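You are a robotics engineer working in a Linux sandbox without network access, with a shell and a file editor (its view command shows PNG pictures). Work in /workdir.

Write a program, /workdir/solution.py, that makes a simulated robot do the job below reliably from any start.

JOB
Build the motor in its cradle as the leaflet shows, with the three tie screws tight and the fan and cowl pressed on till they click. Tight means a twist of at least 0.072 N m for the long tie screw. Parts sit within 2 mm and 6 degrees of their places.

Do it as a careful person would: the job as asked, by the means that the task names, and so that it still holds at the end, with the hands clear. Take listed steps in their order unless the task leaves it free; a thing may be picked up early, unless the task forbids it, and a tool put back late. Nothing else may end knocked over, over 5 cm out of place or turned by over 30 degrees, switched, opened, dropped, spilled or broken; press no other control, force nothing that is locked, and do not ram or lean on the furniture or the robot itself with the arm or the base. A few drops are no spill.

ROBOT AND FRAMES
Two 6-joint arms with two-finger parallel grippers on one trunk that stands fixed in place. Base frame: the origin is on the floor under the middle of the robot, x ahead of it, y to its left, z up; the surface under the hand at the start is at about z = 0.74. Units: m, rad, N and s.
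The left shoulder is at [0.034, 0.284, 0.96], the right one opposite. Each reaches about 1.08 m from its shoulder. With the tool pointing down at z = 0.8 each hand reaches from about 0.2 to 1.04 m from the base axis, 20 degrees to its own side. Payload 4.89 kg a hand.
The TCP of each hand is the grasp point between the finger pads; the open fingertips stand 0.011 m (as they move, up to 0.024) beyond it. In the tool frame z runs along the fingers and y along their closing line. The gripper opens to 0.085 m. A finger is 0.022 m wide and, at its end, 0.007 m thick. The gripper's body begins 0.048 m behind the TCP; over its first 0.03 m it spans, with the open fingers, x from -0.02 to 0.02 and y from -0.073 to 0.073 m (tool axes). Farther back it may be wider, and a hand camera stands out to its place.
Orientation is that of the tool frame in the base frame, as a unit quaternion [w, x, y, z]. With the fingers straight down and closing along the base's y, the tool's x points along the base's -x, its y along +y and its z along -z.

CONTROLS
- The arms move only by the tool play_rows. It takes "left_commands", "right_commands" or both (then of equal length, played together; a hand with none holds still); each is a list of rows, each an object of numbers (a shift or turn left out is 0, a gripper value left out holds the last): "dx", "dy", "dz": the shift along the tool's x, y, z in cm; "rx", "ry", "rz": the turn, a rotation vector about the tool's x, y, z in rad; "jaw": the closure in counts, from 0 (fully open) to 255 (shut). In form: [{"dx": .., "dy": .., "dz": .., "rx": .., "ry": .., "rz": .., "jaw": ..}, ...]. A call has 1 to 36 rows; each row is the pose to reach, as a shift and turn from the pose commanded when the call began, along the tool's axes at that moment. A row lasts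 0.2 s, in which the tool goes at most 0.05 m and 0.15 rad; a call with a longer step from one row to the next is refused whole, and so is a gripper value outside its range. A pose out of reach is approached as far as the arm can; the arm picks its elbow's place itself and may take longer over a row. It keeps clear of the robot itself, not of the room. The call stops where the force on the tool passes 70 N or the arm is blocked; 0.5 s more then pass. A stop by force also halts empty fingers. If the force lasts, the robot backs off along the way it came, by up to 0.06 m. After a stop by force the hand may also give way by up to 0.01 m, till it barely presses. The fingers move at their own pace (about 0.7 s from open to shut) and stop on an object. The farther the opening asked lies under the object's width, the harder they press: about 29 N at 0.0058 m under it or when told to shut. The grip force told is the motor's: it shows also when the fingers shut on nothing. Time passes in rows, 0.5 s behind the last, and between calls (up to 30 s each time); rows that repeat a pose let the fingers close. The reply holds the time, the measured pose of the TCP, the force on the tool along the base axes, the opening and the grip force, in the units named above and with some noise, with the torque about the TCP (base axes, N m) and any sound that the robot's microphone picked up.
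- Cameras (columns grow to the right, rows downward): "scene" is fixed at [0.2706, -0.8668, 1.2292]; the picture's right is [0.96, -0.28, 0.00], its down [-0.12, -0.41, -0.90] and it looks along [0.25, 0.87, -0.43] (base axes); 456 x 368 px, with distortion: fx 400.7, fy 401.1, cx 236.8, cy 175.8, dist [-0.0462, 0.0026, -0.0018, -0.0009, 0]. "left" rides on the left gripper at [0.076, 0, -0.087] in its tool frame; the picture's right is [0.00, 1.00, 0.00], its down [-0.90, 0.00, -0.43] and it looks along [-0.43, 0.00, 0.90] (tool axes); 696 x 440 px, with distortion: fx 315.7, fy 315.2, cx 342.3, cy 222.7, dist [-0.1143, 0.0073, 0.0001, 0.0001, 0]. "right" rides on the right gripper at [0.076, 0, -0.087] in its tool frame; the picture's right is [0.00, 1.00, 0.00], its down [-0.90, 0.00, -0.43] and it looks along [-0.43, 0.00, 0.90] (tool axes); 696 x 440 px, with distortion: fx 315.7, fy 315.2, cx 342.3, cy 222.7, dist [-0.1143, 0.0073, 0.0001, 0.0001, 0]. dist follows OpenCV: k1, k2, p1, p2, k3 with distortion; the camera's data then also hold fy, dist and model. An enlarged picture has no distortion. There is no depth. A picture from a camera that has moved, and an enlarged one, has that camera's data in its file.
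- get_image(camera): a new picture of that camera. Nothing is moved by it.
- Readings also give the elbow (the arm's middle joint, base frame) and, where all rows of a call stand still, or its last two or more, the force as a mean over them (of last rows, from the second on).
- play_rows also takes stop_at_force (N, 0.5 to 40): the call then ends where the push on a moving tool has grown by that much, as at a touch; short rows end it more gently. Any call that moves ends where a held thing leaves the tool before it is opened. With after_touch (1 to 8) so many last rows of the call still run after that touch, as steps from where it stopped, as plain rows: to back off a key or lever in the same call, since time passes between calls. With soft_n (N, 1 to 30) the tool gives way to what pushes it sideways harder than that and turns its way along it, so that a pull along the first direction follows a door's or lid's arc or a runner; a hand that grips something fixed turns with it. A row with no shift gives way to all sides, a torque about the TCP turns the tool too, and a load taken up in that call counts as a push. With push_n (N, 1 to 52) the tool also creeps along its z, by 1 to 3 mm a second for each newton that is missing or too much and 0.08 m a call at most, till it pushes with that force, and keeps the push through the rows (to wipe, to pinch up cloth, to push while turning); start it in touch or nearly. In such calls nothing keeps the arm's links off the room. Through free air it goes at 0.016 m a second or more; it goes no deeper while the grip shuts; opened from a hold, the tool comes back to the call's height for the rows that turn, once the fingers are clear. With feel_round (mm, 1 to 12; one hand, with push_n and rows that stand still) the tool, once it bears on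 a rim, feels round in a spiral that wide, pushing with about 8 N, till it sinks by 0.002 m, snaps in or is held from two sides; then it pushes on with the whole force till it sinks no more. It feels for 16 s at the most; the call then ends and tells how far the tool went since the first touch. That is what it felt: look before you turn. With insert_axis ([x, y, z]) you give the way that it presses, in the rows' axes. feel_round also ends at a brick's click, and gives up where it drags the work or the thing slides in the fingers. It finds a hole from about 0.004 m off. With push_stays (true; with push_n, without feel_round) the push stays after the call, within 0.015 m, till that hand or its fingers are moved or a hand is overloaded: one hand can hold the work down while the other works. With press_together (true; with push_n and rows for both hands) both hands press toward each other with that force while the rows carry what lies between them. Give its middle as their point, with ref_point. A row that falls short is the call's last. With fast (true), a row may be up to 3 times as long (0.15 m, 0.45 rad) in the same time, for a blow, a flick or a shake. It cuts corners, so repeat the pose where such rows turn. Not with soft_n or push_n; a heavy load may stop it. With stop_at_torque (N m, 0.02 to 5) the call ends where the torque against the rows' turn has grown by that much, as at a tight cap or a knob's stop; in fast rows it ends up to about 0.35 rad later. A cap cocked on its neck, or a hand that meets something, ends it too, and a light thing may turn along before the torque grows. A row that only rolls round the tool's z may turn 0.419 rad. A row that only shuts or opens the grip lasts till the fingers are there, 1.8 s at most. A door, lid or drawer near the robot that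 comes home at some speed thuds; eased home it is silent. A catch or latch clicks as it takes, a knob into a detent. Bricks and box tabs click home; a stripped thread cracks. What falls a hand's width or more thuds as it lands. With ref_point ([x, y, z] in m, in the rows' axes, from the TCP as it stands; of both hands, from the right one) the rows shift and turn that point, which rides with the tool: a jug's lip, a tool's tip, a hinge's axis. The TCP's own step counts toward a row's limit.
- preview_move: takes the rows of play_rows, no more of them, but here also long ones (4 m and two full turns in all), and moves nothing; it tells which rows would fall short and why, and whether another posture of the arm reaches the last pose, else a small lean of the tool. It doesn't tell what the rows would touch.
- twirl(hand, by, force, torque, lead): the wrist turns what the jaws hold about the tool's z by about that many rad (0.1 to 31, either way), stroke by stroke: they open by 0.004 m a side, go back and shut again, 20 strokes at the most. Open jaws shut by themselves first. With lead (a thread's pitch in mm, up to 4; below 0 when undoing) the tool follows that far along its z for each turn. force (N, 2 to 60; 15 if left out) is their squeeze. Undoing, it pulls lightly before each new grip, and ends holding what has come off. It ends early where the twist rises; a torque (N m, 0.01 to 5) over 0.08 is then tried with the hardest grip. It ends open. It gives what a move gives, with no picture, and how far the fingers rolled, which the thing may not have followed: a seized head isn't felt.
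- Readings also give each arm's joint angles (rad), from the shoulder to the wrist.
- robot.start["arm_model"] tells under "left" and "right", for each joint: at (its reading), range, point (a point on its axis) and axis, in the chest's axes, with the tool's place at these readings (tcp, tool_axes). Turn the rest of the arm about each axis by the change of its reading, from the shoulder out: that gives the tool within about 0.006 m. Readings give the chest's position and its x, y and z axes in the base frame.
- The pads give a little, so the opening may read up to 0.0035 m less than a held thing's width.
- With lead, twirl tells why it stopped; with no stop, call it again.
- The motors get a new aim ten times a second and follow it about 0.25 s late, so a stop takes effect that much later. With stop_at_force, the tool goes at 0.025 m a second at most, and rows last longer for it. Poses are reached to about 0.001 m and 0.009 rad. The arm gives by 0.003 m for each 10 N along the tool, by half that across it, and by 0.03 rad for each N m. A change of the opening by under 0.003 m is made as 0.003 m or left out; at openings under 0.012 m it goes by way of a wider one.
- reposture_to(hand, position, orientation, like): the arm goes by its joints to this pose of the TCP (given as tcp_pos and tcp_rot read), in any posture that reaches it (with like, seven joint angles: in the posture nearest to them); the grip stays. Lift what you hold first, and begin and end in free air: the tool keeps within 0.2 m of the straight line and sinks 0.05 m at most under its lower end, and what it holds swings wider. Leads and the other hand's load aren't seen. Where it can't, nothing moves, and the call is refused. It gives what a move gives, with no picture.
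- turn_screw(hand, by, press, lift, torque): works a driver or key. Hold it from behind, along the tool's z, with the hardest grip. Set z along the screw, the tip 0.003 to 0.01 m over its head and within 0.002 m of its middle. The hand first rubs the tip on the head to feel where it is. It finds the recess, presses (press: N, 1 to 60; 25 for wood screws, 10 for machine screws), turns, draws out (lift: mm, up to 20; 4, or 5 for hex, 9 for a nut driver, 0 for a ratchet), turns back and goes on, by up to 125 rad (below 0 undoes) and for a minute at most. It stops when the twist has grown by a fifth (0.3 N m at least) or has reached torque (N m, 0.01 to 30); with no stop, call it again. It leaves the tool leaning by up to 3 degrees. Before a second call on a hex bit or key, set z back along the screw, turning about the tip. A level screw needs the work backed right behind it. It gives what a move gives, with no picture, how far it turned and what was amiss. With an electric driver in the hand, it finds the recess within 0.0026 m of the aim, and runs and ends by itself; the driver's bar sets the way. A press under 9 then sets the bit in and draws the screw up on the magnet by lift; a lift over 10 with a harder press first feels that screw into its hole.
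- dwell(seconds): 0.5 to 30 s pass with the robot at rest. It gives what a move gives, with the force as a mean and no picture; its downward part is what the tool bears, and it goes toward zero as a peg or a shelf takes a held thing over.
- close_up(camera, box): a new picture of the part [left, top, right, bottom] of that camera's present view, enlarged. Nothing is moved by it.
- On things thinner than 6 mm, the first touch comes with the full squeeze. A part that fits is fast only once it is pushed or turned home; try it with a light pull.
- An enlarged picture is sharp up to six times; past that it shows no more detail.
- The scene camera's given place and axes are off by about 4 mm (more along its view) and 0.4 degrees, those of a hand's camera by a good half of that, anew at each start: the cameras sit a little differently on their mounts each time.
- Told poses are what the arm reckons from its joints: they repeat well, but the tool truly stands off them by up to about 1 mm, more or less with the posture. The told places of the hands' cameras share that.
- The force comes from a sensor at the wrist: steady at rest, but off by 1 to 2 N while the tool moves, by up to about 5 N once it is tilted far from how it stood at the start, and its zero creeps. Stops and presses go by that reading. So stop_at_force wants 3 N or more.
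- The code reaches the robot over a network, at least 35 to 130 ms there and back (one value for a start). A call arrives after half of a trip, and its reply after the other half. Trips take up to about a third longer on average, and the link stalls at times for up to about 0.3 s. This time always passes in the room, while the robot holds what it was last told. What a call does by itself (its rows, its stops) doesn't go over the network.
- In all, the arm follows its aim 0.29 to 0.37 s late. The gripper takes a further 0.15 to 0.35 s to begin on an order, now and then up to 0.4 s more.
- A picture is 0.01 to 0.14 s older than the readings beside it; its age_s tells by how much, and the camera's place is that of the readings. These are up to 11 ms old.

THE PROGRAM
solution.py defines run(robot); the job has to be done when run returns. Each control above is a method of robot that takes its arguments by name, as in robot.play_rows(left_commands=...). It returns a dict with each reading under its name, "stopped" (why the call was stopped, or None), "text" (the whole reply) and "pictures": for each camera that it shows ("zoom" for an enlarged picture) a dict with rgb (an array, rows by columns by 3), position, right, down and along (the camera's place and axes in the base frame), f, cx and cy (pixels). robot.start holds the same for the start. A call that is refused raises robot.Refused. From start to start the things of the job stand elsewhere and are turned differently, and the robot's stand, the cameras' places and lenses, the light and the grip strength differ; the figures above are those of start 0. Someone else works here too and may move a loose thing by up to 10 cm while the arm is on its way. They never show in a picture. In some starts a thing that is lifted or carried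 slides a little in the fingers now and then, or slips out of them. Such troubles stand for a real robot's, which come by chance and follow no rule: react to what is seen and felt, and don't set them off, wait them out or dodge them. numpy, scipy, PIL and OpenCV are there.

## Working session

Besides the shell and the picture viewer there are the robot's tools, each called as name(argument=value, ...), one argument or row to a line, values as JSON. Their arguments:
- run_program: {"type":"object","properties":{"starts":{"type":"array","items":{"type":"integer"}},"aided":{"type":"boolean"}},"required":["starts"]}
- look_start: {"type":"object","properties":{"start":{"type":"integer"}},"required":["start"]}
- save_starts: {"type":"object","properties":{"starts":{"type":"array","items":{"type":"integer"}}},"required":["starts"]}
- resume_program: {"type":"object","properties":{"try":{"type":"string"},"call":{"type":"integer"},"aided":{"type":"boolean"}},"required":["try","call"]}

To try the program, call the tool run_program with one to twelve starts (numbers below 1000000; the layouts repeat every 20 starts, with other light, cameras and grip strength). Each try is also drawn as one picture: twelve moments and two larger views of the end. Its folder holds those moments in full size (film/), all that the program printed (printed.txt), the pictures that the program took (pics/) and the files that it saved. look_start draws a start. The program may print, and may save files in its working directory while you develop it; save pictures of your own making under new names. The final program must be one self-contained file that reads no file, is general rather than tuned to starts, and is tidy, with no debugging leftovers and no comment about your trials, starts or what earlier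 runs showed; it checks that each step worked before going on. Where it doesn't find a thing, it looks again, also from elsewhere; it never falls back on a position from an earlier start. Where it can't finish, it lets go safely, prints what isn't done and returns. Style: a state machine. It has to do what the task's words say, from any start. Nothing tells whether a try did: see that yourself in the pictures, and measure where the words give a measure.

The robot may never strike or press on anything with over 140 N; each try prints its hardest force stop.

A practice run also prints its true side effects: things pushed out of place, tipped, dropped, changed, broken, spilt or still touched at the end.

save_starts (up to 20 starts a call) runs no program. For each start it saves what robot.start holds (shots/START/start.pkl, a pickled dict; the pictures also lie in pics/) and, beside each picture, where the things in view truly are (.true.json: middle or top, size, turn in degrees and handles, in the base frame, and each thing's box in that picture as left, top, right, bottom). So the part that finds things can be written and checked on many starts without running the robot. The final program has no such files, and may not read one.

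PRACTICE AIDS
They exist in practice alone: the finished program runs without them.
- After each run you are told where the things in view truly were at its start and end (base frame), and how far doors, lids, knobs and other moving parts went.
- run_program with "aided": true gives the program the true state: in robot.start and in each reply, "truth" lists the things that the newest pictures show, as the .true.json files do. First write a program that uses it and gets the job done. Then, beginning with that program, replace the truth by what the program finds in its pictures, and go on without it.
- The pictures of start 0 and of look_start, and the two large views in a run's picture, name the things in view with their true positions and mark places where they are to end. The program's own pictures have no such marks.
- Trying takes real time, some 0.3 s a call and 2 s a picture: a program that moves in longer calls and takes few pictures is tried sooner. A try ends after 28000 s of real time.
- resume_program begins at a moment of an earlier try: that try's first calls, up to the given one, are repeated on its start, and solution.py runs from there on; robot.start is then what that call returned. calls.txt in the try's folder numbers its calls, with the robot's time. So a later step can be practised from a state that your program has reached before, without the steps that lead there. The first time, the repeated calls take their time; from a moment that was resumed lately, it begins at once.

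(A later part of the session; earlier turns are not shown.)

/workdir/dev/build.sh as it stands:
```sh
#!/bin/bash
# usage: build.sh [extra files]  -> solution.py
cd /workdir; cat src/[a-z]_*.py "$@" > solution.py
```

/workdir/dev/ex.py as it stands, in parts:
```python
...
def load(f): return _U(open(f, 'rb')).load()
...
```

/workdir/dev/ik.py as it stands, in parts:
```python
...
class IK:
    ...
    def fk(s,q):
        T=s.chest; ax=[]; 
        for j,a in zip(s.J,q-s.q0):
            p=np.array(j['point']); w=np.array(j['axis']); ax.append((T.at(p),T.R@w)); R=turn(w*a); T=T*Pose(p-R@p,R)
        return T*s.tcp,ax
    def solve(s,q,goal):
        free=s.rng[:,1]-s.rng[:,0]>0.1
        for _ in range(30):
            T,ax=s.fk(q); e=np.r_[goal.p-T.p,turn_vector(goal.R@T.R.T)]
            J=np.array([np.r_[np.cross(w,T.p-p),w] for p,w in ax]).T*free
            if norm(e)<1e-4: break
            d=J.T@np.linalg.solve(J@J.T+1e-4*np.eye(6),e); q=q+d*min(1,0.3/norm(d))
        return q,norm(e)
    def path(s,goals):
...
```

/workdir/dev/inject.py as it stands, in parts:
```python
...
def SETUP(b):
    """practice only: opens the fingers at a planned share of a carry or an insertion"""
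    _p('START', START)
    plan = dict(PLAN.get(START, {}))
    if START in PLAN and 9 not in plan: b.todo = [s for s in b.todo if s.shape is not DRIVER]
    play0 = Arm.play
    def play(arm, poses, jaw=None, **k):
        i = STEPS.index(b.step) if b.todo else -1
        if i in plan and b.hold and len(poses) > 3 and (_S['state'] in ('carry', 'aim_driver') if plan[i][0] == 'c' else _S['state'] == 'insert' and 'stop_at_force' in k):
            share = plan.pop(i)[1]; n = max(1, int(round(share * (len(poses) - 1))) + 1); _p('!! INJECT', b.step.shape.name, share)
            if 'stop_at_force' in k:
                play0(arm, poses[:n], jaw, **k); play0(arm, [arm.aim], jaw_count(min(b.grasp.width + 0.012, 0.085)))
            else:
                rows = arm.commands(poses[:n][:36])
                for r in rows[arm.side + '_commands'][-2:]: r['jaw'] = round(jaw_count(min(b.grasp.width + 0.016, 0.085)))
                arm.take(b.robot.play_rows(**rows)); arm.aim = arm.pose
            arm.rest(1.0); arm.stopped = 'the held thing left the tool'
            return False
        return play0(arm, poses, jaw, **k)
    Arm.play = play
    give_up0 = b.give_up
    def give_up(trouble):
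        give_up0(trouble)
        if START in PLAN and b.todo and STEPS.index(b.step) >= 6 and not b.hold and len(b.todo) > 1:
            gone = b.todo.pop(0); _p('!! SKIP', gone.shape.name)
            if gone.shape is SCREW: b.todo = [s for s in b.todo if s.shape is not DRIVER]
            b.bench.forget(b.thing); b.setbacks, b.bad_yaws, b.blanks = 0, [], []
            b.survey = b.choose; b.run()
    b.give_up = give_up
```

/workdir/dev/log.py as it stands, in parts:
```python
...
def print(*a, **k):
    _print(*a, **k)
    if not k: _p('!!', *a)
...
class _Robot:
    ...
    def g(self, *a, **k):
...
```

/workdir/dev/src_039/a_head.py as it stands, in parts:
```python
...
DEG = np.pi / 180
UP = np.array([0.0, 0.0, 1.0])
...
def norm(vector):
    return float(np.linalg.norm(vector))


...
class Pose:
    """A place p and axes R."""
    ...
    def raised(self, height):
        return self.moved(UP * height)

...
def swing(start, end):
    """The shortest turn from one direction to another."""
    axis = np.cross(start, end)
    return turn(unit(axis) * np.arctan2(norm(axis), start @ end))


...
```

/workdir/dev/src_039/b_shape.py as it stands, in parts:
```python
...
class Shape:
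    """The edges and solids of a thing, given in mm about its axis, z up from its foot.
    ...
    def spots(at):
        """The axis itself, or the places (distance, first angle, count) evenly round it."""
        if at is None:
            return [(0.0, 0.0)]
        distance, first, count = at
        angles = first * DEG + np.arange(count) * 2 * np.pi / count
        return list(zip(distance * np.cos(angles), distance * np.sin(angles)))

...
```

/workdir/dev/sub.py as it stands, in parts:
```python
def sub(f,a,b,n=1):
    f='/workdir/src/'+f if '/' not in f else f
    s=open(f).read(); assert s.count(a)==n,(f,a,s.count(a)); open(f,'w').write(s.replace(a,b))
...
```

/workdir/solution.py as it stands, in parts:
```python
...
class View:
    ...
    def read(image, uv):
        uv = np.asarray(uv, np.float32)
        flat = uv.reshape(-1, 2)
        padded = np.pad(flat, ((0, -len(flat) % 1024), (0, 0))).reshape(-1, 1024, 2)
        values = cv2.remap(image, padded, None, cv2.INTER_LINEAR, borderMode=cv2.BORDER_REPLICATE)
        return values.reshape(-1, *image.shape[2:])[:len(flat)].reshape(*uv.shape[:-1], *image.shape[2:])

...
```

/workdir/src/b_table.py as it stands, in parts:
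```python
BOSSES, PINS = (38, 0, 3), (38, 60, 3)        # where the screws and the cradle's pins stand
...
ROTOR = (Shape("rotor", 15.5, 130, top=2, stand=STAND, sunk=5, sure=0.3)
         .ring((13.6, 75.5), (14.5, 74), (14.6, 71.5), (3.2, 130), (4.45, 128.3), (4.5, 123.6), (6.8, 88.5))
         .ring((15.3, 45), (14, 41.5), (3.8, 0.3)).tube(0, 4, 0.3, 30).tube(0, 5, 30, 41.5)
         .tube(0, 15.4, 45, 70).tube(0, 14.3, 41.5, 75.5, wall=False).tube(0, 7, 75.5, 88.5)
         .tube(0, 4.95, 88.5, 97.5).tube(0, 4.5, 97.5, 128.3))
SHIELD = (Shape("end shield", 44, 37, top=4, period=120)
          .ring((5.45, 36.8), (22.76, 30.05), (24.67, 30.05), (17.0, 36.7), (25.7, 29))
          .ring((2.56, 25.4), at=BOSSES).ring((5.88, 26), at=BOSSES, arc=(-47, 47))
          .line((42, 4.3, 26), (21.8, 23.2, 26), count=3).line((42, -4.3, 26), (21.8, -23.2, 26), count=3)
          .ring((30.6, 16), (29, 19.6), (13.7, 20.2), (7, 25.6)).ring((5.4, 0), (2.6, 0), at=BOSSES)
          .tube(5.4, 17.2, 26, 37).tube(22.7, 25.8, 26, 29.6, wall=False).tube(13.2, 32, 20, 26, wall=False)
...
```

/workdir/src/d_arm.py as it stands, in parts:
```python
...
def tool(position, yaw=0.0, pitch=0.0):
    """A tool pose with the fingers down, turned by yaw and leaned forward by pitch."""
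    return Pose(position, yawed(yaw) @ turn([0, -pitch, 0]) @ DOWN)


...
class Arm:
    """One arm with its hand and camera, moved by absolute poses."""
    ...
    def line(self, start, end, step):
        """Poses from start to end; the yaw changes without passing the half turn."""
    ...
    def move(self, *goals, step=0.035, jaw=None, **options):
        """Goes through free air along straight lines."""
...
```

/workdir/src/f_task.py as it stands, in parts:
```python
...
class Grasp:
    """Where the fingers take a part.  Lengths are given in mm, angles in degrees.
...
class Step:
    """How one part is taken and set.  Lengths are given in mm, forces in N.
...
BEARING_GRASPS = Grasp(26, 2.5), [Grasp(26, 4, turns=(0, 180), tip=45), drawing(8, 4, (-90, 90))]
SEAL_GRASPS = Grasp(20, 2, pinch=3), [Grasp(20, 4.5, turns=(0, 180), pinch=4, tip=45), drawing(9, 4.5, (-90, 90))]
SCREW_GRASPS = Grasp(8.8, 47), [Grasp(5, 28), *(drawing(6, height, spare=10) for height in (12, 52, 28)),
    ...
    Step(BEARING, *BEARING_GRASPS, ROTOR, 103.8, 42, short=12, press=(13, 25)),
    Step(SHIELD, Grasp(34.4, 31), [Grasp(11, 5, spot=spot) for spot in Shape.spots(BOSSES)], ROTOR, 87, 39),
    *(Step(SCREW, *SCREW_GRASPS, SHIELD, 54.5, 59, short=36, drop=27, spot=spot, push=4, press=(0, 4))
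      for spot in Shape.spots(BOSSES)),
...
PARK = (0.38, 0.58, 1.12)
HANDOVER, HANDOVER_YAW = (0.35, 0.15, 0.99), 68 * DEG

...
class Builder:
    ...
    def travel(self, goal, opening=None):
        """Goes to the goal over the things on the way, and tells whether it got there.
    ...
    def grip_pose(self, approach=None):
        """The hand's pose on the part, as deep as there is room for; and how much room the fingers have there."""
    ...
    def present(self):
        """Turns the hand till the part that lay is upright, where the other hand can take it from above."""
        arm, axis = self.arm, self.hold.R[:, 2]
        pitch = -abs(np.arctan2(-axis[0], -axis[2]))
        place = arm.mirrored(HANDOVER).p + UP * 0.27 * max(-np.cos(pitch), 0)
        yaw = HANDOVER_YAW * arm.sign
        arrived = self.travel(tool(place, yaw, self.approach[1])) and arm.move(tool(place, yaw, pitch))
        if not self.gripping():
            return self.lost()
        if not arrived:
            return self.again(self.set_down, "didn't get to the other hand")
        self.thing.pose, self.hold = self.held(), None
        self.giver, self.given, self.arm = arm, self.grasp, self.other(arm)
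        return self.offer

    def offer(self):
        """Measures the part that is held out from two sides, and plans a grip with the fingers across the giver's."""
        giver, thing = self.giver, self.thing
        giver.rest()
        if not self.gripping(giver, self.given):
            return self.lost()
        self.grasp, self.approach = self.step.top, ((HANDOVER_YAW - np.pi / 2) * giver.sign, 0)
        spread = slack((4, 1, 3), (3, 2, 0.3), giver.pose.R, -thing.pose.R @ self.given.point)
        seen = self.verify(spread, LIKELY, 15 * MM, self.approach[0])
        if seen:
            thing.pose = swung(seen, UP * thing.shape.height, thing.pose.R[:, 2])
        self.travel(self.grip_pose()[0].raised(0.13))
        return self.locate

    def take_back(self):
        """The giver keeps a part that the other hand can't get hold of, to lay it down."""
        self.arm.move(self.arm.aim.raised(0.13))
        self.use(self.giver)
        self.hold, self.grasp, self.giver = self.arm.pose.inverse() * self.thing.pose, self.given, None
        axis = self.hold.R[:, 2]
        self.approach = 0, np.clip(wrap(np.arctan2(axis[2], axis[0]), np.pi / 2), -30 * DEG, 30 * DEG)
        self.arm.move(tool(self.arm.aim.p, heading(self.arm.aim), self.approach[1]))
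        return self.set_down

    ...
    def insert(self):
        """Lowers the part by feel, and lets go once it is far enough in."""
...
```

```bash
cd /workdir; cat > dev/t28.py <<'EOF'
import sys; sys.path.insert(0,'/workdir/dev')
from ik import *
def links(k,q):
    T,ax=k.fk(q); P=[a[0] for a in ax[3:]]+[T.p]
    return np.vstack([np.linspace(a,b,8) for a,b in zip(P[:-1],P[1:])]),P
for n in (3,9):
  st=pickle.load(open('/workdir/shots/%d/start.pkl'%n,'rb'))
  for side,sg in (('right',-1),('left',1)):
    G=IK(st,side); Rc=IK(st,'left' if sg<0 else 'right')
    for pitch,z in ((-90,.99),(-105,1.06),(-120,1.125),(-120,1.08),(-135,1.18),(-180,1.26)):
        p=np.array([.35,.15*sg,z]); yaw=68*DEG*sg; park=tool([.38,.58*sg,1.12]); g=tool(p,yaw,pitch*DEG)
        seq=[park,tool(p,yaw),g,g*Pose(-UP*.07),g*Pose(-UP*.12),tool(park.p,yaw)]
        r=G.path(seq); q=G.path(seq[:3])[0]; q2=G.path(seq[:5]); 
        dd=[]
        for P in [g]+Arm.line(None,g,seq[4],.03)+Arm.line(None,seq[4],seq[5],.03):
            q,e=G.solve(q,P); L,J=links(G,q); dd.append((np.linalg.norm(L-np.c_[[.518]*len(L),[-.299]*len(L),np.minimum(L[:,2],.95)],axis=1).min(),L[:,2].min()))
        dd=np.array(dd); LG=links(G,G.path(seq[:3])[0])[0]
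        axis=g.R[:,2] if pitch!=-90.1 else UP
        h=Pose(p+axis*.03,swing(UP,axis)@tool(p,-22*DEG*sg).R)
        rp=tool([.38,-.58*sg,1.12]); rs=[rp,tool(p+[-.05,0,.19],-22*DEG*sg),h*Pose(-UP*.13),h,h.raised(.012),tool([.455,.025,.95])]
        rr=Rc.path(rs); rq=Rc.path([rp,h*Pose(-UP*.13),h])
        out='' if rq is None else 'recv q %s'%rq[0][[0,1,3,4,5,6]]
        print(n,side,pitch,z,'giver',None if r is None else 'm%.2f f%.2f'%r[1:],'driver %.0f lowest %.0f'%(dd[:,0].min()*1000,dd[:,1].min()*1000),'| recv',None if rr is None else 'm%.2f f%.2f'%rr[1:],out)
EOF
OMP_NUM_THREADS=1 python3 dev/t28.py
```

```text
3 right -90 0.99 giver m0.60 f0.18 driver 108 lowest 990 | recv m-0.17 f0.18 recv q [0.66 0.73 2.26 4.56 1.05 1.57]
3 right -105 1.06 giver m0.74 f0.18 driver 114 lowest 992 | recv m0.24 f0.36 recv q [0.68 0.28 2.31 3.86 1.08 1.43]
3 right -120 1.125 giver m0.86 f0.19 driver 112 lowest 994 | recv m0.56 f0.34 recv q [ 0.71 -0.01  2.14  3.12  1.16  1.32]
3 right -120 1.08 giver m0.78 f0.19 driver 89 lowest 949 | recv m0.51 f0.28 recv q [0.71 0.06 2.2  3.26 1.16 1.32]
3 right -135 1.18 giver m0.85 f0.19 driver 86 lowest 976 | recv None recv q [ 0.76 -0.07  1.84  2.51  1.27  1.26]
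3 right -180 1.26 giver m0.46 f0.19 driver 25 lowest 898 | recv None 
3 left -90 0.99 giver m0.60 f0.18 driver 481 lowest 990 | recv m-0.17 f0.16 recv q [0.66 0.73 2.26 4.55 1.05 1.57]
3 left -105 1.06 giver m0.74 f0.18 driver 492 lowest 992 | recv m0.24 f0.36 recv q [0.68 0.28 2.3  3.86 1.08 1.43]
3 left -120 1.125 giver m0.84 f0.19 driver 510 lowest 994 | recv m0.56 f0.34 recv q [ 0.71 -0.01  2.14  3.12  1.16  1.32]
3 left -120 1.08 giver m0.78 f0.19 driver 497 lowest 949 | recv m0.51 f0.28 recv q [0.71 0.07 2.2  3.26 1.16 1.32]
3 left -135 1.18 giver m0.84 f0.19 driver 532 lowest 976 | recv None recv q [ 0.76 -0.07  1.84  2.51  1.27  1.26]
3 left -180 1.26 giver m0.46 f0.19 driver 417 lowest 898 | recv None 
9 right -90 0.99 giver m0.60 f0.18 driver 108 lowest 990 | recv m-0.17 f0.18 recv q [0.66 0.73 2.26 4.56 1.05 1.57]
9 right -105 1.06 giver m0.74 f0.18 driver 114 lowest 992 | recv m0.24 f0.36 recv q [0.68 0.28 2.31 3.86 1.08 1.43]
9 right -120 1.125 giver m0.85 f0.19 driver 112 lowest 994 | recv m0.56 f0.34 recv q [ 0.71 -0.01  2.14  3.12  1.16  1.32]
9 right -120 1.08 giver m0.78 f0.19 driver 89 lowest 949 | recv m0.51 f0.28 recv q [0.71 0.07 2.2  3.26 1.16 1.32]
9 right -135 1.18 giver m0.85 f0.19 driver 86 lowest 976 | recv None recv q [ 0.76 -0.07  1.84  2.51  1.27  1.26]
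9 right -180 1.26 giver m0.46 f0.19 driver 25 lowest 898 | recv None 
9 left -90 0.99 giver m0.60 f0.18 driver 481 lowest 990 | recv m-0.17 f0.16 recv q [0.67 0.73 2.26 4.56 1.05 1.57]
9 left -105 1.06 giver m0.74 f0.18 driver 492 lowest 992 | recv m0.24 f0.36 recv q [0.68 0.28 2.31 3.86 1.08 1.43]
9 left -120 1.125 giver m0.85 f0.19 driver 510 lowest 994 | recv m0.56 f0.34 recv q [ 0.71 -0.01  2.14  3.12  1.16  1.32]
9 left -120 1.08 giver m0.78 f0.19 driver 497 lowest 949 | recv m0.51 f0.28 recv q [0.71 0.07 2.2  3.26 1.16 1.32]
9 left -135 1.18 giver m0.85 f0.19 driver 532 lowest 976 | recv None recv q [ 0.76 -0.07  1.84  2.51  1.27  1.26]
9 left -180 1.26 giver m0.46 f0.19 driver 417 lowest 898 | recv None 
```

```bash
cd /workdir; python3 - <<'EOF'
import sys; sys.path.insert(0,'/workdir/dev')
from sub import *
F='f_task.py'
sub(F,'''    Step(SHIELD, Grasp(34.4, 31), [Grasp(11, 5, spot=spot) for spot in Shape.spots(BOSSES)], ROTOR, 87, 39),
''','''    Step(SHIELD, *SHIELD_GRASPS, ROTOR, 87, 39),
''')
sub(F,'''SEAL_GRASPS =''','''SHIELD_GRASPS = Grasp(34.4, 31), [Grasp(76, 19, (90 - 120 * k, 180), spare=9, spot=spot)
                                  for k, spot in enumerate(Shape.spots((6, 0, 3)))]
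SEAL_GRASPS =''')
sub(F,'''        """Turns the hand till the part that lay is upright, where the other hand can take it from above."""
        arm, axis = self.arm, self.hold.R[:, 2]
        pitch = -abs(np.arctan2(-axis[0], -axis[2]))
''','''        """Turns the fallen part as far upright as the arm can, where the other hand can take it by its top."""
        arm, axis = self.arm, self.hold.R[:, 2]
        pitch = -min(abs(np.arctan2(-axis[0], -axis[2])), HANDOVER_PITCH)
''')
sub(F,'HANDOVER, HANDOVER_YAW = (0.35, 0.15, 0.99), 68 * DEG','HANDOVER, HANDOVER_YAW, HANDOVER_PITCH = (0.35, 0.15, 0.99), 68 * DEG, 120 * DEG')
sub(F,'self.travel(self.grip_pose()[0].raised(0.13))','self.travel(self.grip_pose()[0] * Pose(-UP * 0.13))')
sub(F,'self.arm.move(self.arm.aim.raised(0.13))','self.arm.move(self.arm.aim * Pose(-UP * 0.13))')
EOF
export OMP_NUM_THREADS=1; python3 dev/mock.py 16 5 2>&1 | cut -c1-220;  python3 dev/mock.py 4 11 12 2>&1 | cut -c1-220; python3 dev/mock.py 30 6 2>&1 | cut -c1-220
```

```text
(0, 5, 5) shield (362 16) t180 ok grip:l0 y20 l0 present grip:rT y-21 l0 | c18.6 carry-part j0.54 locate 291 hands 23.0
(1, 5, 25) shield (476 127) t180 ok grip:l0 y-89 l0 present grip:rT y-22 l0 | c18.8 carry-part j0.53 offer 302 hands 22.1
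(2, 5, 45) shield (469 -146) t180 ok grip:r1 y-19 l0 present grip:lT y21 l0 | c16.7 present j0.55 offer 289 hands 22.1
(3, 5, 65) shield (329 151) t179 ok grip:l0 y88 l0 present grip:rT y-21 l0 | c18.8 carry-part j0.35 grip 287 hands 22.1
(4, 5, 85) shield (336 53) t180 ok grip:l0 y79 l0 present grip:rT y-22 l0 | c18.8 carry-part j0.47 locate 293 hands 22.1
(5, 5, 105) shield (558 96) t180 ok grip:l0 y86 l0 present grip:rT y-21 l0 | c18.6 carry-part j0.54 offer 295 hands 23.0
(6, 5, 125) shield (331 -77) t180 ok grip:r0 y-47 l0 present grip:lT y21 l0 | c19.0 carry-part j0.46 locate 289 hands 22.1
(7, 5, 145) shield (432 189) t180 ok grip:l0 y-24 l0 present grip:rT y-22 l0 | c18.6 carry-part j0.51 locate 291 hands 23.0
(8, 5, 165) shield (479 -164) t180 ok grip:r1 y-2 l0 present grip:lT y21 l0 | c18.4 locate j0.54 offer 288 hands 22.1
(9, 5, 185) shield (385 107) t180 ok grip:l0 y-76 l0 present grip:rT y-22 l0 | c18.6 carry-part j0.49 locate 301 hands 23.0
(10, 5, 205) shield (567 -59) t180 ok grip:r0 y78 l0 present grip:lT y22 l0 | c10.0 locate j0.53 offer 306 hands 23.0
(11, 5, 225) shield (539 23) t180 ok grip:l2 y-174 l0 present grip:rT y-22 l0 | c18.8 carry-part j0.49 locate 320 hands 22.2
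(12, 5, 245) shield (519 99) t180 ok grip:l1 y-142 l0 present grip:rT y-22 l0 | c18.8 carry-part j0.53 offer 308 hands 22.1
(13, 5, 265) shield (567 53) t180 ok grip:l0 y-24 l0 present grip:rT y-21 l0 | c18.8 carry-part j0.54 offer 297 hands 22.1
(14, 5, 285) shield (457 193) t179 ok grip:l0 y56 l0 present grip:rT y-22 l0 | c18.6 carry-part j0.54 offer 285 hands 23.0
(15, 5, 305) shield (330 69) t180 ok grip:l0 y-21 l0 present grip:rT y-21 l0 | c18.6 carry-part j0.46 locate 293 hands 23.0
(0, 11, 11) fan (368 118) t180 ok grip:l0 y-23 l0 present grip:rT y-21 l0 | c19.0 carry-part j0.48 locate 283 hands 17.1
(1, 11, 31) fan (398 -81) t180 ok grip:r0 y46 l0 present grip:lT y21 l0 | c18.9 locate j0.53 offer 287 hands 17.1
(2, 11, 51) fan (452 108) t180 ok grip:l0 y43 l0 present grip:rT y-21 l0 | c1.9 locate j0.54 offer 274 hands 17.0
(3, 11, 71) fan (464 -119) t180 ok grip:r0 y-12 l0 present grip:lT y22 l0 | c18.8 carry-part j0.53 offer 277 hands 17.1
(0, 12, 12) cowl (586 27) t180 ok grip:l0 y-29 l0 present grip:rT y-21 l0 | c19.0 present j0.56 offer 306 hands 25.5
(1, 12, 32) cowl (602 -6) t180 ok grip:r0 y0 l0 present grip:lT y21 l0 | c10.1 locate j0.56 offer 311 hands 25.5
(2, 12, 52) cowl (550 -48) t179 ok grip:r0 y0 l0 present grip:lT y21 l0 | c11.7 locate j0.57 offer 307 hands 25.5
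(3, 12, 72) cowl (540 -31) t180 ok grip:r0 y15 l0 present grip:lT y21 l0 | c5.1 present j0.56 offer 309 hands 25.5
(0, 6, 6)  screw (396 112) t89 ok grip:l0 y-178 l0 present grip:rT y-21 l0 | c11.7 locate j0.39 locate 333 hands 8.0
(1, 6, 26)  screw (505 -97) t89 ok grip:r2 y88 l0 set_down !the tie screw had to be laid down; trying again search grip:r0 y-89 l0 present grip:lT y21 l0 | c-5.2 present j0.51 sight 424 hands 7.3
(2, 6, 46)  screw (474 -100) t89 ok grip:r0 y-133 l0 present grip:lT y21 l0 | c-4.4 present j0.33 locate 309 hands 8.0
(3, 6, 66)  screw (345 70) t89 ok grip:l0 y25 l0 present grip:rT y-21 l0 | c16.3 carry-part j0.5 locate 300 hands 8.0
(4, 6, 86)  screw (519 151) t89 ok grip:l0 y-138 l0 present grip:rT y-21 l0 | c16.3 carry-part j0.6 present 320 hands 8.0
(5, 6, 106)  screw (509 101) t89 ok grip:l1 y2 l0 set_down !the tie screw had to be laid down; trying again search grip:l0 y0 l0 present grip:rT y-21 l0 | c-3.3 set_down j0.59 present 427 hands 7.3
(6, 6, 126)  screw (575 -22) t89 ok grip:r0 y-65 l0 present grip:lT y21 l0 | c-4.4 present j0.6 present 315 hands 8.0
(7, 6, 146)  screw (372 103) t89 ok grip:l0 y-59 l0 present grip:rT y-21 l0 | c11.0 locate j0.51 locate 310 hands 8.0
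(8, 6, 166)  screw (530 161) t89 ok grip:l0 y-102 l0 present grip:rT y-21 l0 | c16.3 carry-part j0.6 present 314 hands 8.0
(9, 6, 186)  screw (334 -110) t89 ok grip:l0 y-162 l0 present grip:rT y-21 l0 | c16.3 carry-part j0.59 locate 335 hands 8.0
(10, 6, 206)  screw (302 153) t89 ok grip:l0 y-49 l0 present grip:rT y-21 l0 | c16.3 carry-part j0.32 grip 309 hands 8.0
(11, 6, 226)  screw (396 -158) t89 ok grip:r0 y-118 l0 present grip:lT y21 l0 | c-4.4 present j0.47 grip 304 hands 8.0
(12, 6, 246)  screw (385 177) t89 ok grip:l0 y90 l0 present grip:rT y-21 l0 | c16.3 carry-part j0.42 grip 297 hands 8.0
(13, 6, 266)  screw (308 15) t89 ok grip:l0 y82 l0 present grip:rT y-21 l0 | c16.3 carry-part j0.5 locate 303 hands 8.0
(14, 6, 286)  screw (334 -108) t89 ok grip:r0 y105 l0 present grip:lT y21 l0 | c-5.2 present j0.45 locate 320 hands 8.0
(15, 6, 306)  screw (629 -9) t89 ok grip:r2 y141 l-29 set_down !the tie screw had to be laid down; trying again search grip:l0 y-90 l0 present grip:rT y-21 l0 | c-3.0 set_down j0.6 present 466 hands 7.3
(16, 6, 326)  screw (314 81) t89 ok grip:l0 y-25 l0 present grip:rT y-21 l0 | c16.3 carry-part j0.46 locate 306 hands 8.0
(17, 6, 346)  screw (416 126) t89 ok grip:l0 y53 l0 present grip:rT y-21 l0 | c15.8 locate j0.55 locate 299 hands 8.0
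(18, 6, 366)  screw (560 -41) t89 ok grip:l0 y-178 l0 present grip:rT y-21 l0 | c16.3 carry-part j0.5 present 339 hands 8.0
(19, 6, 386)  screw (340 146) t89 ok grip:l0 y83 l0 present grip:rT y-21 l0 | c16.3 carry-part j0.39 grip 298 hands 8.0
(0, 6, 406)  screw (628 118) t89 ok grip:l0 y14 l20 present grip:rT y-21 l0 | c5.3 present j0.6 present 317 hands 1.0
(1, 6, 426)  screw (534 167) t89 ok grip:l0 y114 l0 present grip:rT y-21 l0 | c16.3 carry-part j0.6 present 304 hands 8.0
(2, 6, 446)  screw (444 -80) t89 ok grip:r0 y-97 l-12 present grip:lT y21 l0 | c-0.0 present j0.6 locate 307 hands 1.7
(3, 6, 466)  screw (403 152) t89 ok grip:l0 y65 l0 present grip:rT y-21 l0 | c16.3 carry-part j0.51 locate 298 hands 8.0
(4, 6, 486)  screw (453 -172) t89 ok grip:r0 y-84 l0 present grip:lT y21 l0 | c-4.4 present j0.58 locate 303 hands 8.0
(5, 6, 506)  screw (364 102) t89 ok grip:l0 y96 l0 present grip:rT y-21 l0 | c16.3 carry-part j0.49 locate 299 hands 8.0
(6, 6, 526)  screw (348 25) t89 ok grip:l0 y-36 l0 present grip:rT y-21 l0 | c16.3 carry-part j0.54 locate 309 hands 8.0
(7, 6, 546)  screw (350 16) t89 ok grip:r0 y-96 l-20 present grip:lT y22 l0 | c4.7 present j0.49 locate 315 hands 2.8
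(8, 6, 566)  screw (321 6) t89 ok grip:l0 y62 l0 present grip:rT y-21 l0 | c16.3 carry-part j0.52 locate 304 hands 8.0
(9, 6, 586)  screw (573 176) t89 ok grip:l0 y-120 l0 present grip:rT y-21 l0 | c16.3 carry-part j0.6 present 317 hands 8.0
```

```bash
cd /workdir; sed -i 's/if START in PLAN and 9 not in plan:/if START in PLAN and 9 not in plan and START not in KEEP_DRIVER:/; s/b.setbacks, b.bad_yaws, b.blanks = 0, \[\], \[\]/b.setbacks, b.bad_yaws, b.blanks, b.bad_grasps = 0, [], [], []/' dev/inject.py; cat > dev/cfg.py <<'EOF'
PLAN = {9: {5: ('c', .7), 11: ('c', .6), 12: ('c', .65)},
        3: {11: ('c', .75), 12: ('c', .75)},
        1: {5: ('c', .6), 8: ('c', .7), 12: ('c', .5)},
        6: {5: ('c', .8), 6: ('c', .6), 11: ('c', .6)},
        7: {5: ('c', .5), 9: ('c', .4)},
        12: {5: ('c', .75), 8: ('c', .8), 10: ('c', .7)},
        8: {3: ('c', .5), 12: ('c', .65)},
        11: {3: ('c', .3), 5: ('c', .65), 11: ('c', .85)}}
LIMIT = {None: 3000}
NO_TIGHTEN = []
KEEP_DRIVER = [3, 8]
EOF
dev/build.sh dev/key_table.py dev/log.py dev/inject.py dev/cfg.py; python3 -c "import ast;ast.parse(open('solution.py').read())"; awk 'length>120' src/*.py; cp -r src dev/src_041; OMP_NUM_THREADS=1 python3 dev/mock.py nominal | cut -c1-200
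```

```text
(1, 4, None) earing  ok grip:lT y0 l-12 set_down grip:lT y0 l0 | c1.5 set_down j0.12 grip 198 
(1, 12, None) cowl  ok grip:rT y0 l0 | c19.0 carry j0.06 grip 139 
(2, 4, None) earing  ok grip:lT y0 l-12 set_down grip:lT y0 l0 | c1.5 set_down j0.16 grip 193 
(3, 1, None) earing  ok grip:lT y0 l0 | c19.0 carry-part j0.08 grip 104 
(3, 4, None) earing  ok grip:lT y0 l-12 set_down grip:lT y0 l0 | c1.5 set_down j0.09 grip 203 
(4, 1, None) earing  ok grip:lT y0 l-12 set_down grip:lT y0 l0 | c1.5 set_down j0.11 grip 170 
(5, 12, None) cowl  ok grip:rT y0 l-12 set_down grip:rT y0 l0 | c11.2 locate j0.18 grip 209 
(6, 1, None) earing  ok grip:lT y0 l0 | c19.0 carry-part j0.03 grip 103 
(8, 12, None) cowl  ok grip:rT y0 l-12 set_down grip:rT y0 l0 | c10.6 locate j0.16 grip 207 
(9, 1, None) earing  ok grip:lT y0 l0 | c19.0 carry-part j0.03 grip 105 
(13, 4, None) earing  ok grip:lT y0 l-12 set_down grip:lT y0 l0 | c1.5 set_down j0.11 grip 199 
(13, 12, None) cowl  ok grip:rT y0 l0 | c19.0 carry j0.07 grip 141 
(14, 4, None) earing  ok grip:lT y0 l0 | c19.0 carry-part j0.04 grip 130 
(14, 11, None) fan  ok grip:rT y114 l-12 set_down grip:rT y-20 l0 | c2.0 set_down j0.3 grip 199 
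(15, 1, None) earing  ok grip:lT y0 l0 | c19.0 carry-part j0.04 grip 105 
(16, 1, None) earing  ok grip:lT y0 l-12 set_down grip:lT y0 l0 | c1.5 set_down j0.12 grip 169 
(17, 1, None) earing  ok grip:lT y0 l-12 set_down grip:lT y0 l0 | c1.5 set_down j0.11 grip 170 
(17, 12, None) cowl  ok grip:rT y0 l0 | c19.2 carry j0.09 grip 140 
```

run_program(
  starts=[9,3,1,6,7,12,8,11],
  aided=true,
)

```text
start 9: the program ran to its end; ended at 268 s after 239 calls; force stops 0; side effects: none; picture: runs/041_start9/film.png
truly, at the start (base frame, m): round motor flange middle [0.312, 0.21, 0.752], turned -97.0 degrees; small sealed bearing middle [0.309, 0.353, 0.744], turned -97.0 degrees; small sealed bearing middle [0.408, 0.382, 0.744], turned -52.0 degrees; finned motor stator middle [0.596, 0.107, 0.773], turned -56.0 degrees; motor rotor middle [0.495, 0.315, 0.81], turned -90.0 degrees; motor end shield middle [0.431, -0.156, 0.759], turned -98.0 degrees; rubber shaft seal middle [0.284, -0.134, 0.744], turned -91.0 degrees; long tie screw middle [0.525, -0.127, 0.776], turned -90.0 degrees; long tie screw middle [0.525, -0.165, 0.776], turned -90.0 degrees; long tie screw middle [0.525, -0.203, 0.776], turned -90.0 degrees; cooling fan middle [0.4, -0.263, 0.746], turned -123.0 degrees; fan cowl middle [0.418, -0.385, 0.76], turned -119.0 degrees; cross screwdriver middle [0.518, -0.295, 0.845], turned 101.0 degrees; masking tape middle [0.805, -0.335, 0.752], turned -84.0 degrees; leaflet middle [0.814, -0.006, 0.873], turned -92.0 degrees; ear defenders middle [0.805, 0.475, 0.781], turned -75.0 degrees
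truly, at the end (base frame, m): round motor flange middle [0.455, 0.025, 0.783], turned -90.0 degrees; small sealed bearing middle [0.271, 0.393, 0.744], turned -73.0 degrees; small sealed bearing middle [0.408, 0.382, 0.744], turned -52.0 degrees; finned motor stator middle [0.596, 0.107, 0.773], turned -56.0 degrees; motor rotor middle [0.495, 0.315, 0.81], turned -90.0 degrees; motor end shield middle [0.431, -0.156, 0.759], turned -98.0 degrees; rubber shaft seal middle [0.284, -0.134, 0.744], turned -91.0 degrees; long tie screw middle [0.525, -0.127, 0.776], turned -90.0 degrees; long tie screw middle [0.525, -0.165, 0.776], turned -90.0 degrees; long tie screw middle [0.525, -0.203, 0.776], turned -90.0 degrees; cooling fan middle [0.4, -0.263, 0.746], turned -123.0 degrees; fan cowl middle [0.418, -0.385, 0.76], turned -119.0 degrees
the bearing isn't where it was; trying again
the bearing lies where no hand can take it; trying again
the bearing lies where no hand can take it; trying again
the bearing lies where no hand can take it; trying again
Stopped: the bearing lies where no hand can take it. Not done: bearing, stator, rotor, bearing, end shield, tie screw, tie screw, tie screw, seal, fan, cowl
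calls 239 t 268.2 todo ['bearing', 'stator', 'rotor', 'bearing', 'end shield', 'tie screw', 'tie screw', 'tie screw', 'seal', 'fan', 'cowl']

start 3: the program ran to its end; ended at 1634 s after 563 calls; force stops 0; side effects: none; picture: runs/041_start3/film.png
truly, at the start (base frame, m): round motor flange middle [0.318, 0.199, 0.752], turned -106.0 degrees; small sealed bearing middle [0.321, 0.335, 0.744], turned -126.0 degrees; small sealed bearing middle [0.293, 0.397, 0.744], turned -94.0 degrees; finned motor stator middle [0.539, 0.16, 0.773], turned -58.0 degrees; motor rotor middle [0.495, 0.315, 0.81], turned -90.0 degrees; motor end shield middle [0.401, -0.088, 0.759], turned -127.0 degrees; rubber shaft seal middle [0.328, -0.246, 0.744], turned -121.0 degrees; long tie screw middle [0.525, -0.127, 0.776], turned -90.0 degrees; long tie screw middle [0.525, -0.165, 0.776], turned -90.0 degrees; long tie screw middle [0.525, -0.203, 0.776], turned -90.0 degrees; cooling fan middle [0.423, -0.246, 0.746], turned -109.0 degrees; fan cowl middle [0.364, -0.363, 0.76], turned -83.0 degrees; cross screwdriver middle [0.518, -0.295, 0.845], turned 101.0 degrees; leaflet middle [0.767, 0.086, 0.873], turned -97.0 degrees; masking tape middle [0.805, -0.335, 0.752], turned -84.0 degrees; marker pen middle [0.805, -0.505, 0.749], turned -25.0 degrees
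truly, at the end (base frame, m): round motor flange middle [0.455, 0.025, 0.783], turned -90.0 degrees; small sealed bearing middle [0.455, 0.025, 0.848], turned -128.0 degrees; small sealed bearing middle [0.455, 0.025, 0.791], turned -96.0 degrees; finned motor stator middle [0.455, 0.025, 0.814], turned -58.0 degrees; motor rotor middle [0.455, 0.025, 0.82], turned -90.0 degrees; motor end shield middle [0.461, 0.025, 0.845], turned -91.0 degrees; rubber shaft seal middle [0.455, 0.025, 0.868], turned -110.0 degrees; long tie screw middle [0.436, 0.058, 0.823], turned 29.0 degrees; long tie screw middle [0.493, 0.025, 0.823], turned -85.0 degrees; long tie screw middle [0.436, -0.008, 0.823], turned 60.0 degrees; cooling fan middle [0.455, 0.025, 0.88], turned -45.0 degrees; fan cowl middle [0.455, 0.025, 0.873], turned -45.0 degrees; cross screwdriver middle [0.518, -0.296, 0.845], turned 104.0 degrees
the bearing isn't where it was; trying again
the screwdriver sits askew in the fingers; trying again
the fan has slipped out of the fingers; trying again
the cowl has slipped out of the fingers; trying again
The motor is built.
calls 563 t 1634.4 todo []

start 1: the program ran to its end; ended at 1284 s after 625 calls; force stops 0; side effects: none; picture: runs/041_start1/film.png
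truly, at the start (base frame, m): round motor flange middle [0.348, 0.099, 0.752], turned -71.0 degrees; small sealed bearing middle [0.305, 0.277, 0.744], turned -58.0 degrees; small sealed bearing middle [0.29, 0.336, 0.744], turned -80.0 degrees; finned motor stator middle [0.529, 0.172, 0.773], turned -95.0 degrees; motor rotor middle [0.495, 0.315, 0.81], turned -90.0 degrees; motor end shield middle [0.393, -0.08, 0.759], turned -129.0 degrees; rubber shaft seal middle [0.365, -0.192, 0.744], turned -101.0 degrees; long tie screw middle [0.525, -0.127, 0.776], turned -90.0 degrees; long tie screw middle [0.525, -0.165, 0.776], turned -90.0 degrees; long tie screw middle [0.525, -0.203, 0.776], turned -90.0 degrees; cooling fan middle [0.378, -0.248, 0.746], turned -97.0 degrees; fan cowl middle [0.313, -0.338, 0.76], turned -63.0 degrees; cross screwdriver middle [0.518, -0.295, 0.845], turned 102.0 degrees; leaflet middle [0.754, 0.113, 0.873], turned -72.0 degrees; ear defenders middle [0.805, 0.475, 0.781], turned -75.0 degrees; masking tape middle [0.805, -0.335, 0.752], turned -84.0 degrees
truly, at the end (base frame, m): round motor flange middle [0.455, 0.025, 0.783], turned -90.0 degrees; finned motor stator middle [0.456, 0.025, 0.814], turned -95.0 degrees; motor rotor middle [0.455, 0.025, 0.82], turned -90.0 degrees; motor end shield middle [0.452, 0.031, 0.846], turned 30.0 degrees; long tie screw middle [0.436, -0.008, 0.828], turned -106.0 degrees; long tie screw middle [0.493, 0.025, 0.828], turned -43.0 degrees; long tie screw middle [0.436, 0.058, 0.828], turned -61.0 degrees; cooling fan middle [0.455, 0.025, 0.88], turned -90.0 degrees; fan cowl middle [0.456, 0.025, 0.873], turned 90.0 degrees; cross screwdriver middle [0.518, -0.295, 0.845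], turned 102.0 degrees
the end shield has slipped out of the fingers; trying again
the tie screw has slipped out of the fingers; trying again
the tie screw had to be laid down; trying again
the tie screw doesn't go in; trying again
the cowl has slipped out of the fingers; trying again
the cowl didn't come between the fingers; trying again
the cowl had to be laid down; trying again
The motor is built.
calls 625 t 1284.3 todo []

start 6: the program ran to its end; ended at 726 s after 406 calls; force stops 0; side effects: none; picture: runs/041_start6/film.png
truly, at the start (base frame, m): round motor flange middle [0.321, 0.121, 0.752], turned -125.0 degrees; small sealed bearing middle [0.285, 0.296, 0.744], turned -68.0 degrees; small sealed bearing middle [0.398, 0.396, 0.744], turned -105.0 degrees; finned motor stator middle [0.583, 0.18, 0.773], turned -109.0 degrees; motor rotor middle [0.495, 0.315, 0.81], turned -90.0 degrees; motor end shield middle [0.35, -0.067, 0.759], turned -129.0 degrees; rubber shaft seal middle [0.404, -0.285, 0.744], turned -106.0 degrees; long tie screw middle [0.525, -0.127, 0.776], turned -90.0 degrees; long tie screw middle [0.525, -0.165, 0.776], turned -90.0 degrees; long tie screw middle [0.525, -0.203, 0.776], turned -90.0 degrees; cooling fan middle [0.377, -0.201, 0.746], turned -57.0 degrees; fan cowl middle [0.359, -0.353, 0.76], turned -84.0 degrees; cross screwdriver middle [0.518, -0.295, 0.845], turned 101.0 degrees; leaflet middle [0.737, 0.075, 0.873], turned -91.0 degrees; masking tape middle [0.805, -0.335, 0.752], turned -84.0 degrees; ear defenders middle [0.805, 0.475, 0.781], turned -75.0 degrees
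truly, at the end (base frame, m): round motor flange middle [0.455, 0.025, 0.783], turned -90.0 degrees; small sealed bearing middle [0.455, 0.025, 0.848], turned -105.0 degrees; finned motor stator middle [0.455, 0.025, 0.814], turned -109.0 degrees; motor rotor middle [0.455, 0.025, 0.82], turned -89.0 degrees; motor end shield middle [0.268, -0.02, 0.758], turned 42.0 degrees; rubber shaft seal middle [0.404, -0.285, 0.744], turned -106.0 degrees; long tie screw middle [0.525, -0.127, 0.776], turned -90.0 degrees; long tie screw middle [0.525, -0.165, 0.776], turned -90.0 degrees; long tie screw middle [0.525, -0.203, 0.776], turned -90.0 degrees; cooling fan middle [0.377, -0.201, 0.746], turned -57.0 degrees; fan cowl middle [0.359, -0.353, 0.76], turned -84.0 degrees; cross screwdriver middle [0.518, -0.295, 0.845], turned 101.0 degrees
the end shield has slipped out of the fingers; trying again
the end shield isn't to be found; trying again
the end shield isn't to be found; trying again
Stopped: the end shield isn't to be found. Not done: end shield, tie screw, tie screw, tie screw, seal, fan, cowl
calls 406 t 725.4 todo ['end shield', 'tie screw', 'tie screw', 'tie screw', 'seal', 'fan', 'cowl']

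start 7: the program ran to its end; ended at 1428 s after 445 calls; force stops 0; side effects: none; picture: runs/041_start7/film.png
truly, at the start (base frame, m): round motor flange middle [0.376, 0.173, 0.752], turned -86.0 degrees; small sealed bearing middle [0.387, 0.333, 0.744], turned -95.0 degrees; small sealed bearing middle [0.351, 0.386, 0.744], turned -81.0 degrees; finned motor stator middle [0.589, 0.198, 0.773], turned -58.0 degrees; motor rotor middle [0.495, 0.315, 0.81], turned -90.0 degrees; motor end shield middle [0.447, -0.11, 0.759], turned -99.0 degrees; rubber shaft seal middle [0.297, -0.247, 0.744], turned -90.0 degrees; long tie screw middle [0.525, -0.127, 0.776], turned -90.0 degrees; long tie screw middle [0.525, -0.165, 0.776], turned -90.0 degrees; long tie screw middle [0.525, -0.203, 0.776], turned -90.0 degrees; cooling fan middle [0.362, -0.118, 0.746], turned -94.0 degrees; fan cowl middle [0.355, -0.347, 0.76], turned -105.0 degrees; cross screwdriver middle [0.518, -0.295, 0.845], turned 101.0 degrees; leaflet middle [0.776, -0.046, 0.873], turned -91.0 degrees; masking tape middle [0.805, -0.335, 0.752], turned -84.0 degrees; ear defenders middle [0.805, 0.475, 0.781], turned -75.0 degrees
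truly, at the end (base frame, m): round motor flange middle [0.455, 0.025, 0.783], turned -90.0 degrees; small sealed bearing middle [0.455, 0.025, 0.791], turned -96.0 degrees; small sealed bearing middle [0.456, 0.024, 0.848], turned -82.0 degrees; finned motor stator middle [0.455, 0.025, 0.814], turned -59.0 degrees; motor rotor middle [0.455, 0.025, 0.82], turned -90.0 degrees; motor end shield middle [0.476, -0.156, 0.758], turned 151.0 degrees; rubber shaft seal middle [0.297, -0.247, 0.744], turned -90.0 degrees; long tie screw middle [0.525, -0.127, 0.776], turned -90.0 degrees; long tie screw middle [0.525, -0.165, 0.776], turned -90.0 degrees; long tie screw middle [0.525, -0.203, 0.776], turned -90.0 degrees; cooling fan middle [0.362, -0.118, 0.746], turned -94.0 degrees; fan cowl middle [0.355, -0.347, 0.76], turned -105.0 degrees; cross screwdriver middle [0.518, -0.295, 0.845], turned 101.0 degrees
the end shield has slipped out of the fingers; trying again
the end shield lies where no hand can take it; trying again
the end shield lies where no hand can take it; trying again
the end shield lies where no hand can take it; trying again
Stopped: the end shield lies where no hand can take it. Not done: end shield, tie screw, tie screw, tie screw, screwdriver, seal, fan, cowl
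calls 445 t 1427.6 todo ['end shield', 'tie screw', 'tie screw', 'tie screw', 'screwdriver', 'seal', 'fan', 'cowl']

start 12: the program ran to its end; ended at 997 s after 512 calls; force stops 0; side effects: none; picture: runs/041_start12/film.png
truly, at the start (base frame, m): round motor flange middle [0.37, 0.204, 0.752], turned -102.0 degrees; small sealed bearing middle [0.435, 0.345, 0.744], turned -76.0 degrees; small sealed bearing middle [0.38, 0.325, 0.744], turned -70.0 degrees; finned motor stator middle [0.508, 0.148, 0.773], turned -68.0 degrees; motor rotor middle [0.495, 0.315, 0.81], turned -90.0 degrees; motor end shield middle [0.452, -0.107, 0.759], turned -101.0 degrees; rubber shaft seal middle [0.414, -0.247, 0.744], turned -68.0 degrees; long tie screw middle [0.525, -0.127, 0.776], turned -90.0 degrees; long tie screw middle [0.525, -0.165, 0.776], turned -90.0 degrees; long tie screw middle [0.525, -0.203, 0.776], turned -90.0 degrees; cooling fan middle [0.342, -0.189, 0.746], turned -91.0 degrees; fan cowl middle [0.337, -0.326, 0.76], turned -62.0 degrees; cross screwdriver middle [0.518, -0.295, 0.845], turned 101.0 degrees; masking tape middle [0.805, -0.335, 0.752], turned -84.0 degrees; marker pen middle [0.805, -0.505, 0.749], turned -25.0 degrees; leaflet middle [0.784, 0.0, 0.873], turned -87.0 degrees
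truly, at the end (base frame, m): round motor flange middle [0.455, 0.025, 0.783], turned -90.0 degrees; small sealed bearing middle [0.455, 0.025, 0.848], turned -75.0 degrees; small sealed bearing middle [0.455, 0.025, 0.791], turned -69.0 degrees; finned motor stator middle [0.455, 0.025, 0.814], turned -69.0 degrees; motor rotor middle [0.455, 0.025, 0.82], turned -90.0 degrees; motor end shield middle [0.461, 0.025, 0.846], turned -90.0 degrees; rubber shaft seal middle [0.455, 0.025, 0.869], turned -7.0 degrees; long tie screw middle [0.436, -0.008, 0.828], turned -90.0 degrees; long tie screw middle [0.436, 0.058, 0.828], turned -134.0 degrees; long tie screw middle [0.493, 0.025, 0.828], turned 142.0 degrees; cooling fan middle [0.455, 0.025, 0.88], turned -90.0 degrees; fan cowl middle [0.455, 0.025, 0.873], turned -45.0 degrees; cross screwdriver middle [0.518, -0.295, 0.845], turned 101.0 degrees
the end shield has slipped out of the fingers; trying again
the tie screw has slipped out of the fingers; trying again
the seal has slipped out of the fingers; trying again
the fan doesn't go in; trying again
the fan doesn't go in; trying again
the fan doesn't go in; trying again
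the fan doesn't go in; trying again
The motor is built.
calls 512 t 996.5 todo []

start 8: the program ran to its end; ended at 436 s after 224 calls; force stops 0; side effects: none; picture: runs/041_start8/film.png
truly, at the start (base frame, m): round motor flange middle [0.324, 0.208, 0.752], turned -86.0 degrees; small sealed bearing middle [0.43, 0.317, 0.744], turned -107.0 degrees; small sealed bearing middle [0.36, 0.428, 0.744], turned -106.0 degrees; finned motor stator middle [0.623, 0.064, 0.773], turned -82.0 degrees; motor rotor middle [0.495, 0.315, 0.81], turned -90.0 degrees; motor end shield middle [0.334, -0.052, 0.759], turned -126.0 degrees; rubber shaft seal middle [0.391, -0.269, 0.744], turned -99.0 degrees; long tie screw middle [0.525, -0.127, 0.776], turned -90.0 degrees; long tie screw middle [0.525, -0.165, 0.776], turned -90.0 degrees; long tie screw middle [0.525, -0.203, 0.776], turned -90.0 degrees; cooling fan middle [0.344, -0.149, 0.746], turned -100.0 degrees; fan cowl middle [0.284, -0.322, 0.76], turned -88.0 degrees; cross screwdriver middle [0.518, -0.295, 0.845], turned 101.0 degrees; masking tape middle [0.805, -0.335, 0.752], turned -84.0 degrees; leaflet middle [0.797, -0.005, 0.873], turned -89.0 degrees; marker pen middle [0.805, -0.505, 0.749], turned -25.0 degrees
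truly, at the end (base frame, m): round motor flange middle [0.455, 0.025, 0.783], turned -90.0 degrees; small sealed bearing middle [0.43, 0.317, 0.744], turned -107.0 degrees; small sealed bearing middle [0.455, 0.025, 0.791], turned -106.0 degrees; finned motor stator middle [0.455, 0.025, 0.814], turned -82.0 degrees; motor rotor middle [0.686, 0.157, 0.756], turned -173.0 degrees; motor end shield middle [0.334, -0.052, 0.759], turned -126.0 degrees; rubber shaft seal middle [0.391, -0.269, 0.744], turned -99.0 degrees; long tie screw middle [0.525, -0.127, 0.776], turned -90.0 degrees; long tie screw middle [0.525, -0.165, 0.776], turned -90.0 degrees; long tie screw middle [0.525, -0.203, 0.776], turned -90.0 degrees; cooling fan middle [0.344, -0.149, 0.746], turned -100.0 degrees; fan cowl middle [0.284, -0.322, 0.76], turned -88.0 degrees; cross screwdriver middle [0.518, -0.295, 0.845], turned 101.0 degrees
the rotor has slipped out of the fingers; trying again
the rotor isn't to be found; trying again
the rotor isn't to be found; trying again
Stopped: the rotor isn't to be found. Not done: rotor, bearing, end shield, tie screw, tie screw, tie screw, screwdriver, seal, fan, cowl
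calls 224 t 435.8 todo ['rotor', 'bearing', 'end shield', 'tie screw', 'tie screw', 'tie screw', 'screwdriver', 'seal', 'fan', 'cowl']

start 11: the program ran to its end; ended at 1000 s after 480 calls; force stops 0; side effects: none; picture: runs/041_start11/film.png
truly, at the start (base frame, m): round motor flange middle [0.354, 0.11, 0.752], turned -106.0 degrees; small sealed bearing middle [0.366, 0.242, 0.744], turned -52.0 degrees; small sealed bearing middle [0.434, 0.347, 0.744], turned -105.0 degrees; finned motor stator middle [0.549, 0.199, 0.773], turned -90.0 degrees; motor rotor middle [0.495, 0.315, 0.81], turned -90.0 degrees; motor end shield middle [0.356, -0.141, 0.759], turned -70.0 degrees; rubber shaft seal middle [0.292, -0.242, 0.744], turned -85.0 degrees; long tie screw middle [0.525, -0.127, 0.776], turned -90.0 degrees; long tie screw middle [0.525, -0.165, 0.776], turned -90.0 degrees; long tie screw middle [0.525, -0.203, 0.776], turned -90.0 degrees; cooling fan middle [0.41, -0.255, 0.746], turned -77.0 degrees; fan cowl middle [0.439, -0.356, 0.76], turned -61.0 degrees; cross screwdriver middle [0.518, -0.295, 0.845], turned 101.0 degrees; leaflet middle [0.76, 0.049, 0.873], turned -107.0 degrees; masking tape middle [0.805, -0.335, 0.752], turned -84.0 degrees; ear defenders middle [0.805, 0.475, 0.781], turned -75.0 degrees
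truly, at the end (base frame, m): round motor flange middle [0.455, 0.025, 0.783], turned -90.0 degrees; small sealed bearing middle [0.455, 0.025, 0.848], turned -106.0 degrees; finned motor stator middle [0.455, 0.025, 0.814], turned -90.0 degrees; motor rotor middle [0.455, 0.025, 0.82], turned -76.0 degrees; motor end shield middle [0.452, 0.03, 0.846], turned 30.0 degrees; long tie screw middle [0.436, -0.008, 0.828], turned -137.0 degrees; long tie screw middle [0.493, 0.025, 0.828], turned -90.0 degrees; long tie screw middle [0.436, 0.058, 0.828], turned -135.0 degrees; cooling fan middle [0.455, 0.025, 0.88], turned 135.0 degrees; fan cowl middle [0.455, 0.025, 0.873], turned -45.0 degrees; cross screwdriver middle [0.518, -0.295, 0.845], turned 101.0 degrees
the rotor has slipped out of the fingers; trying again
the end shield has slipped out of the fingers; trying again
the fan has slipped out of the fingers; trying again
The motor is built.
calls 480 t 999.6 todo []
```

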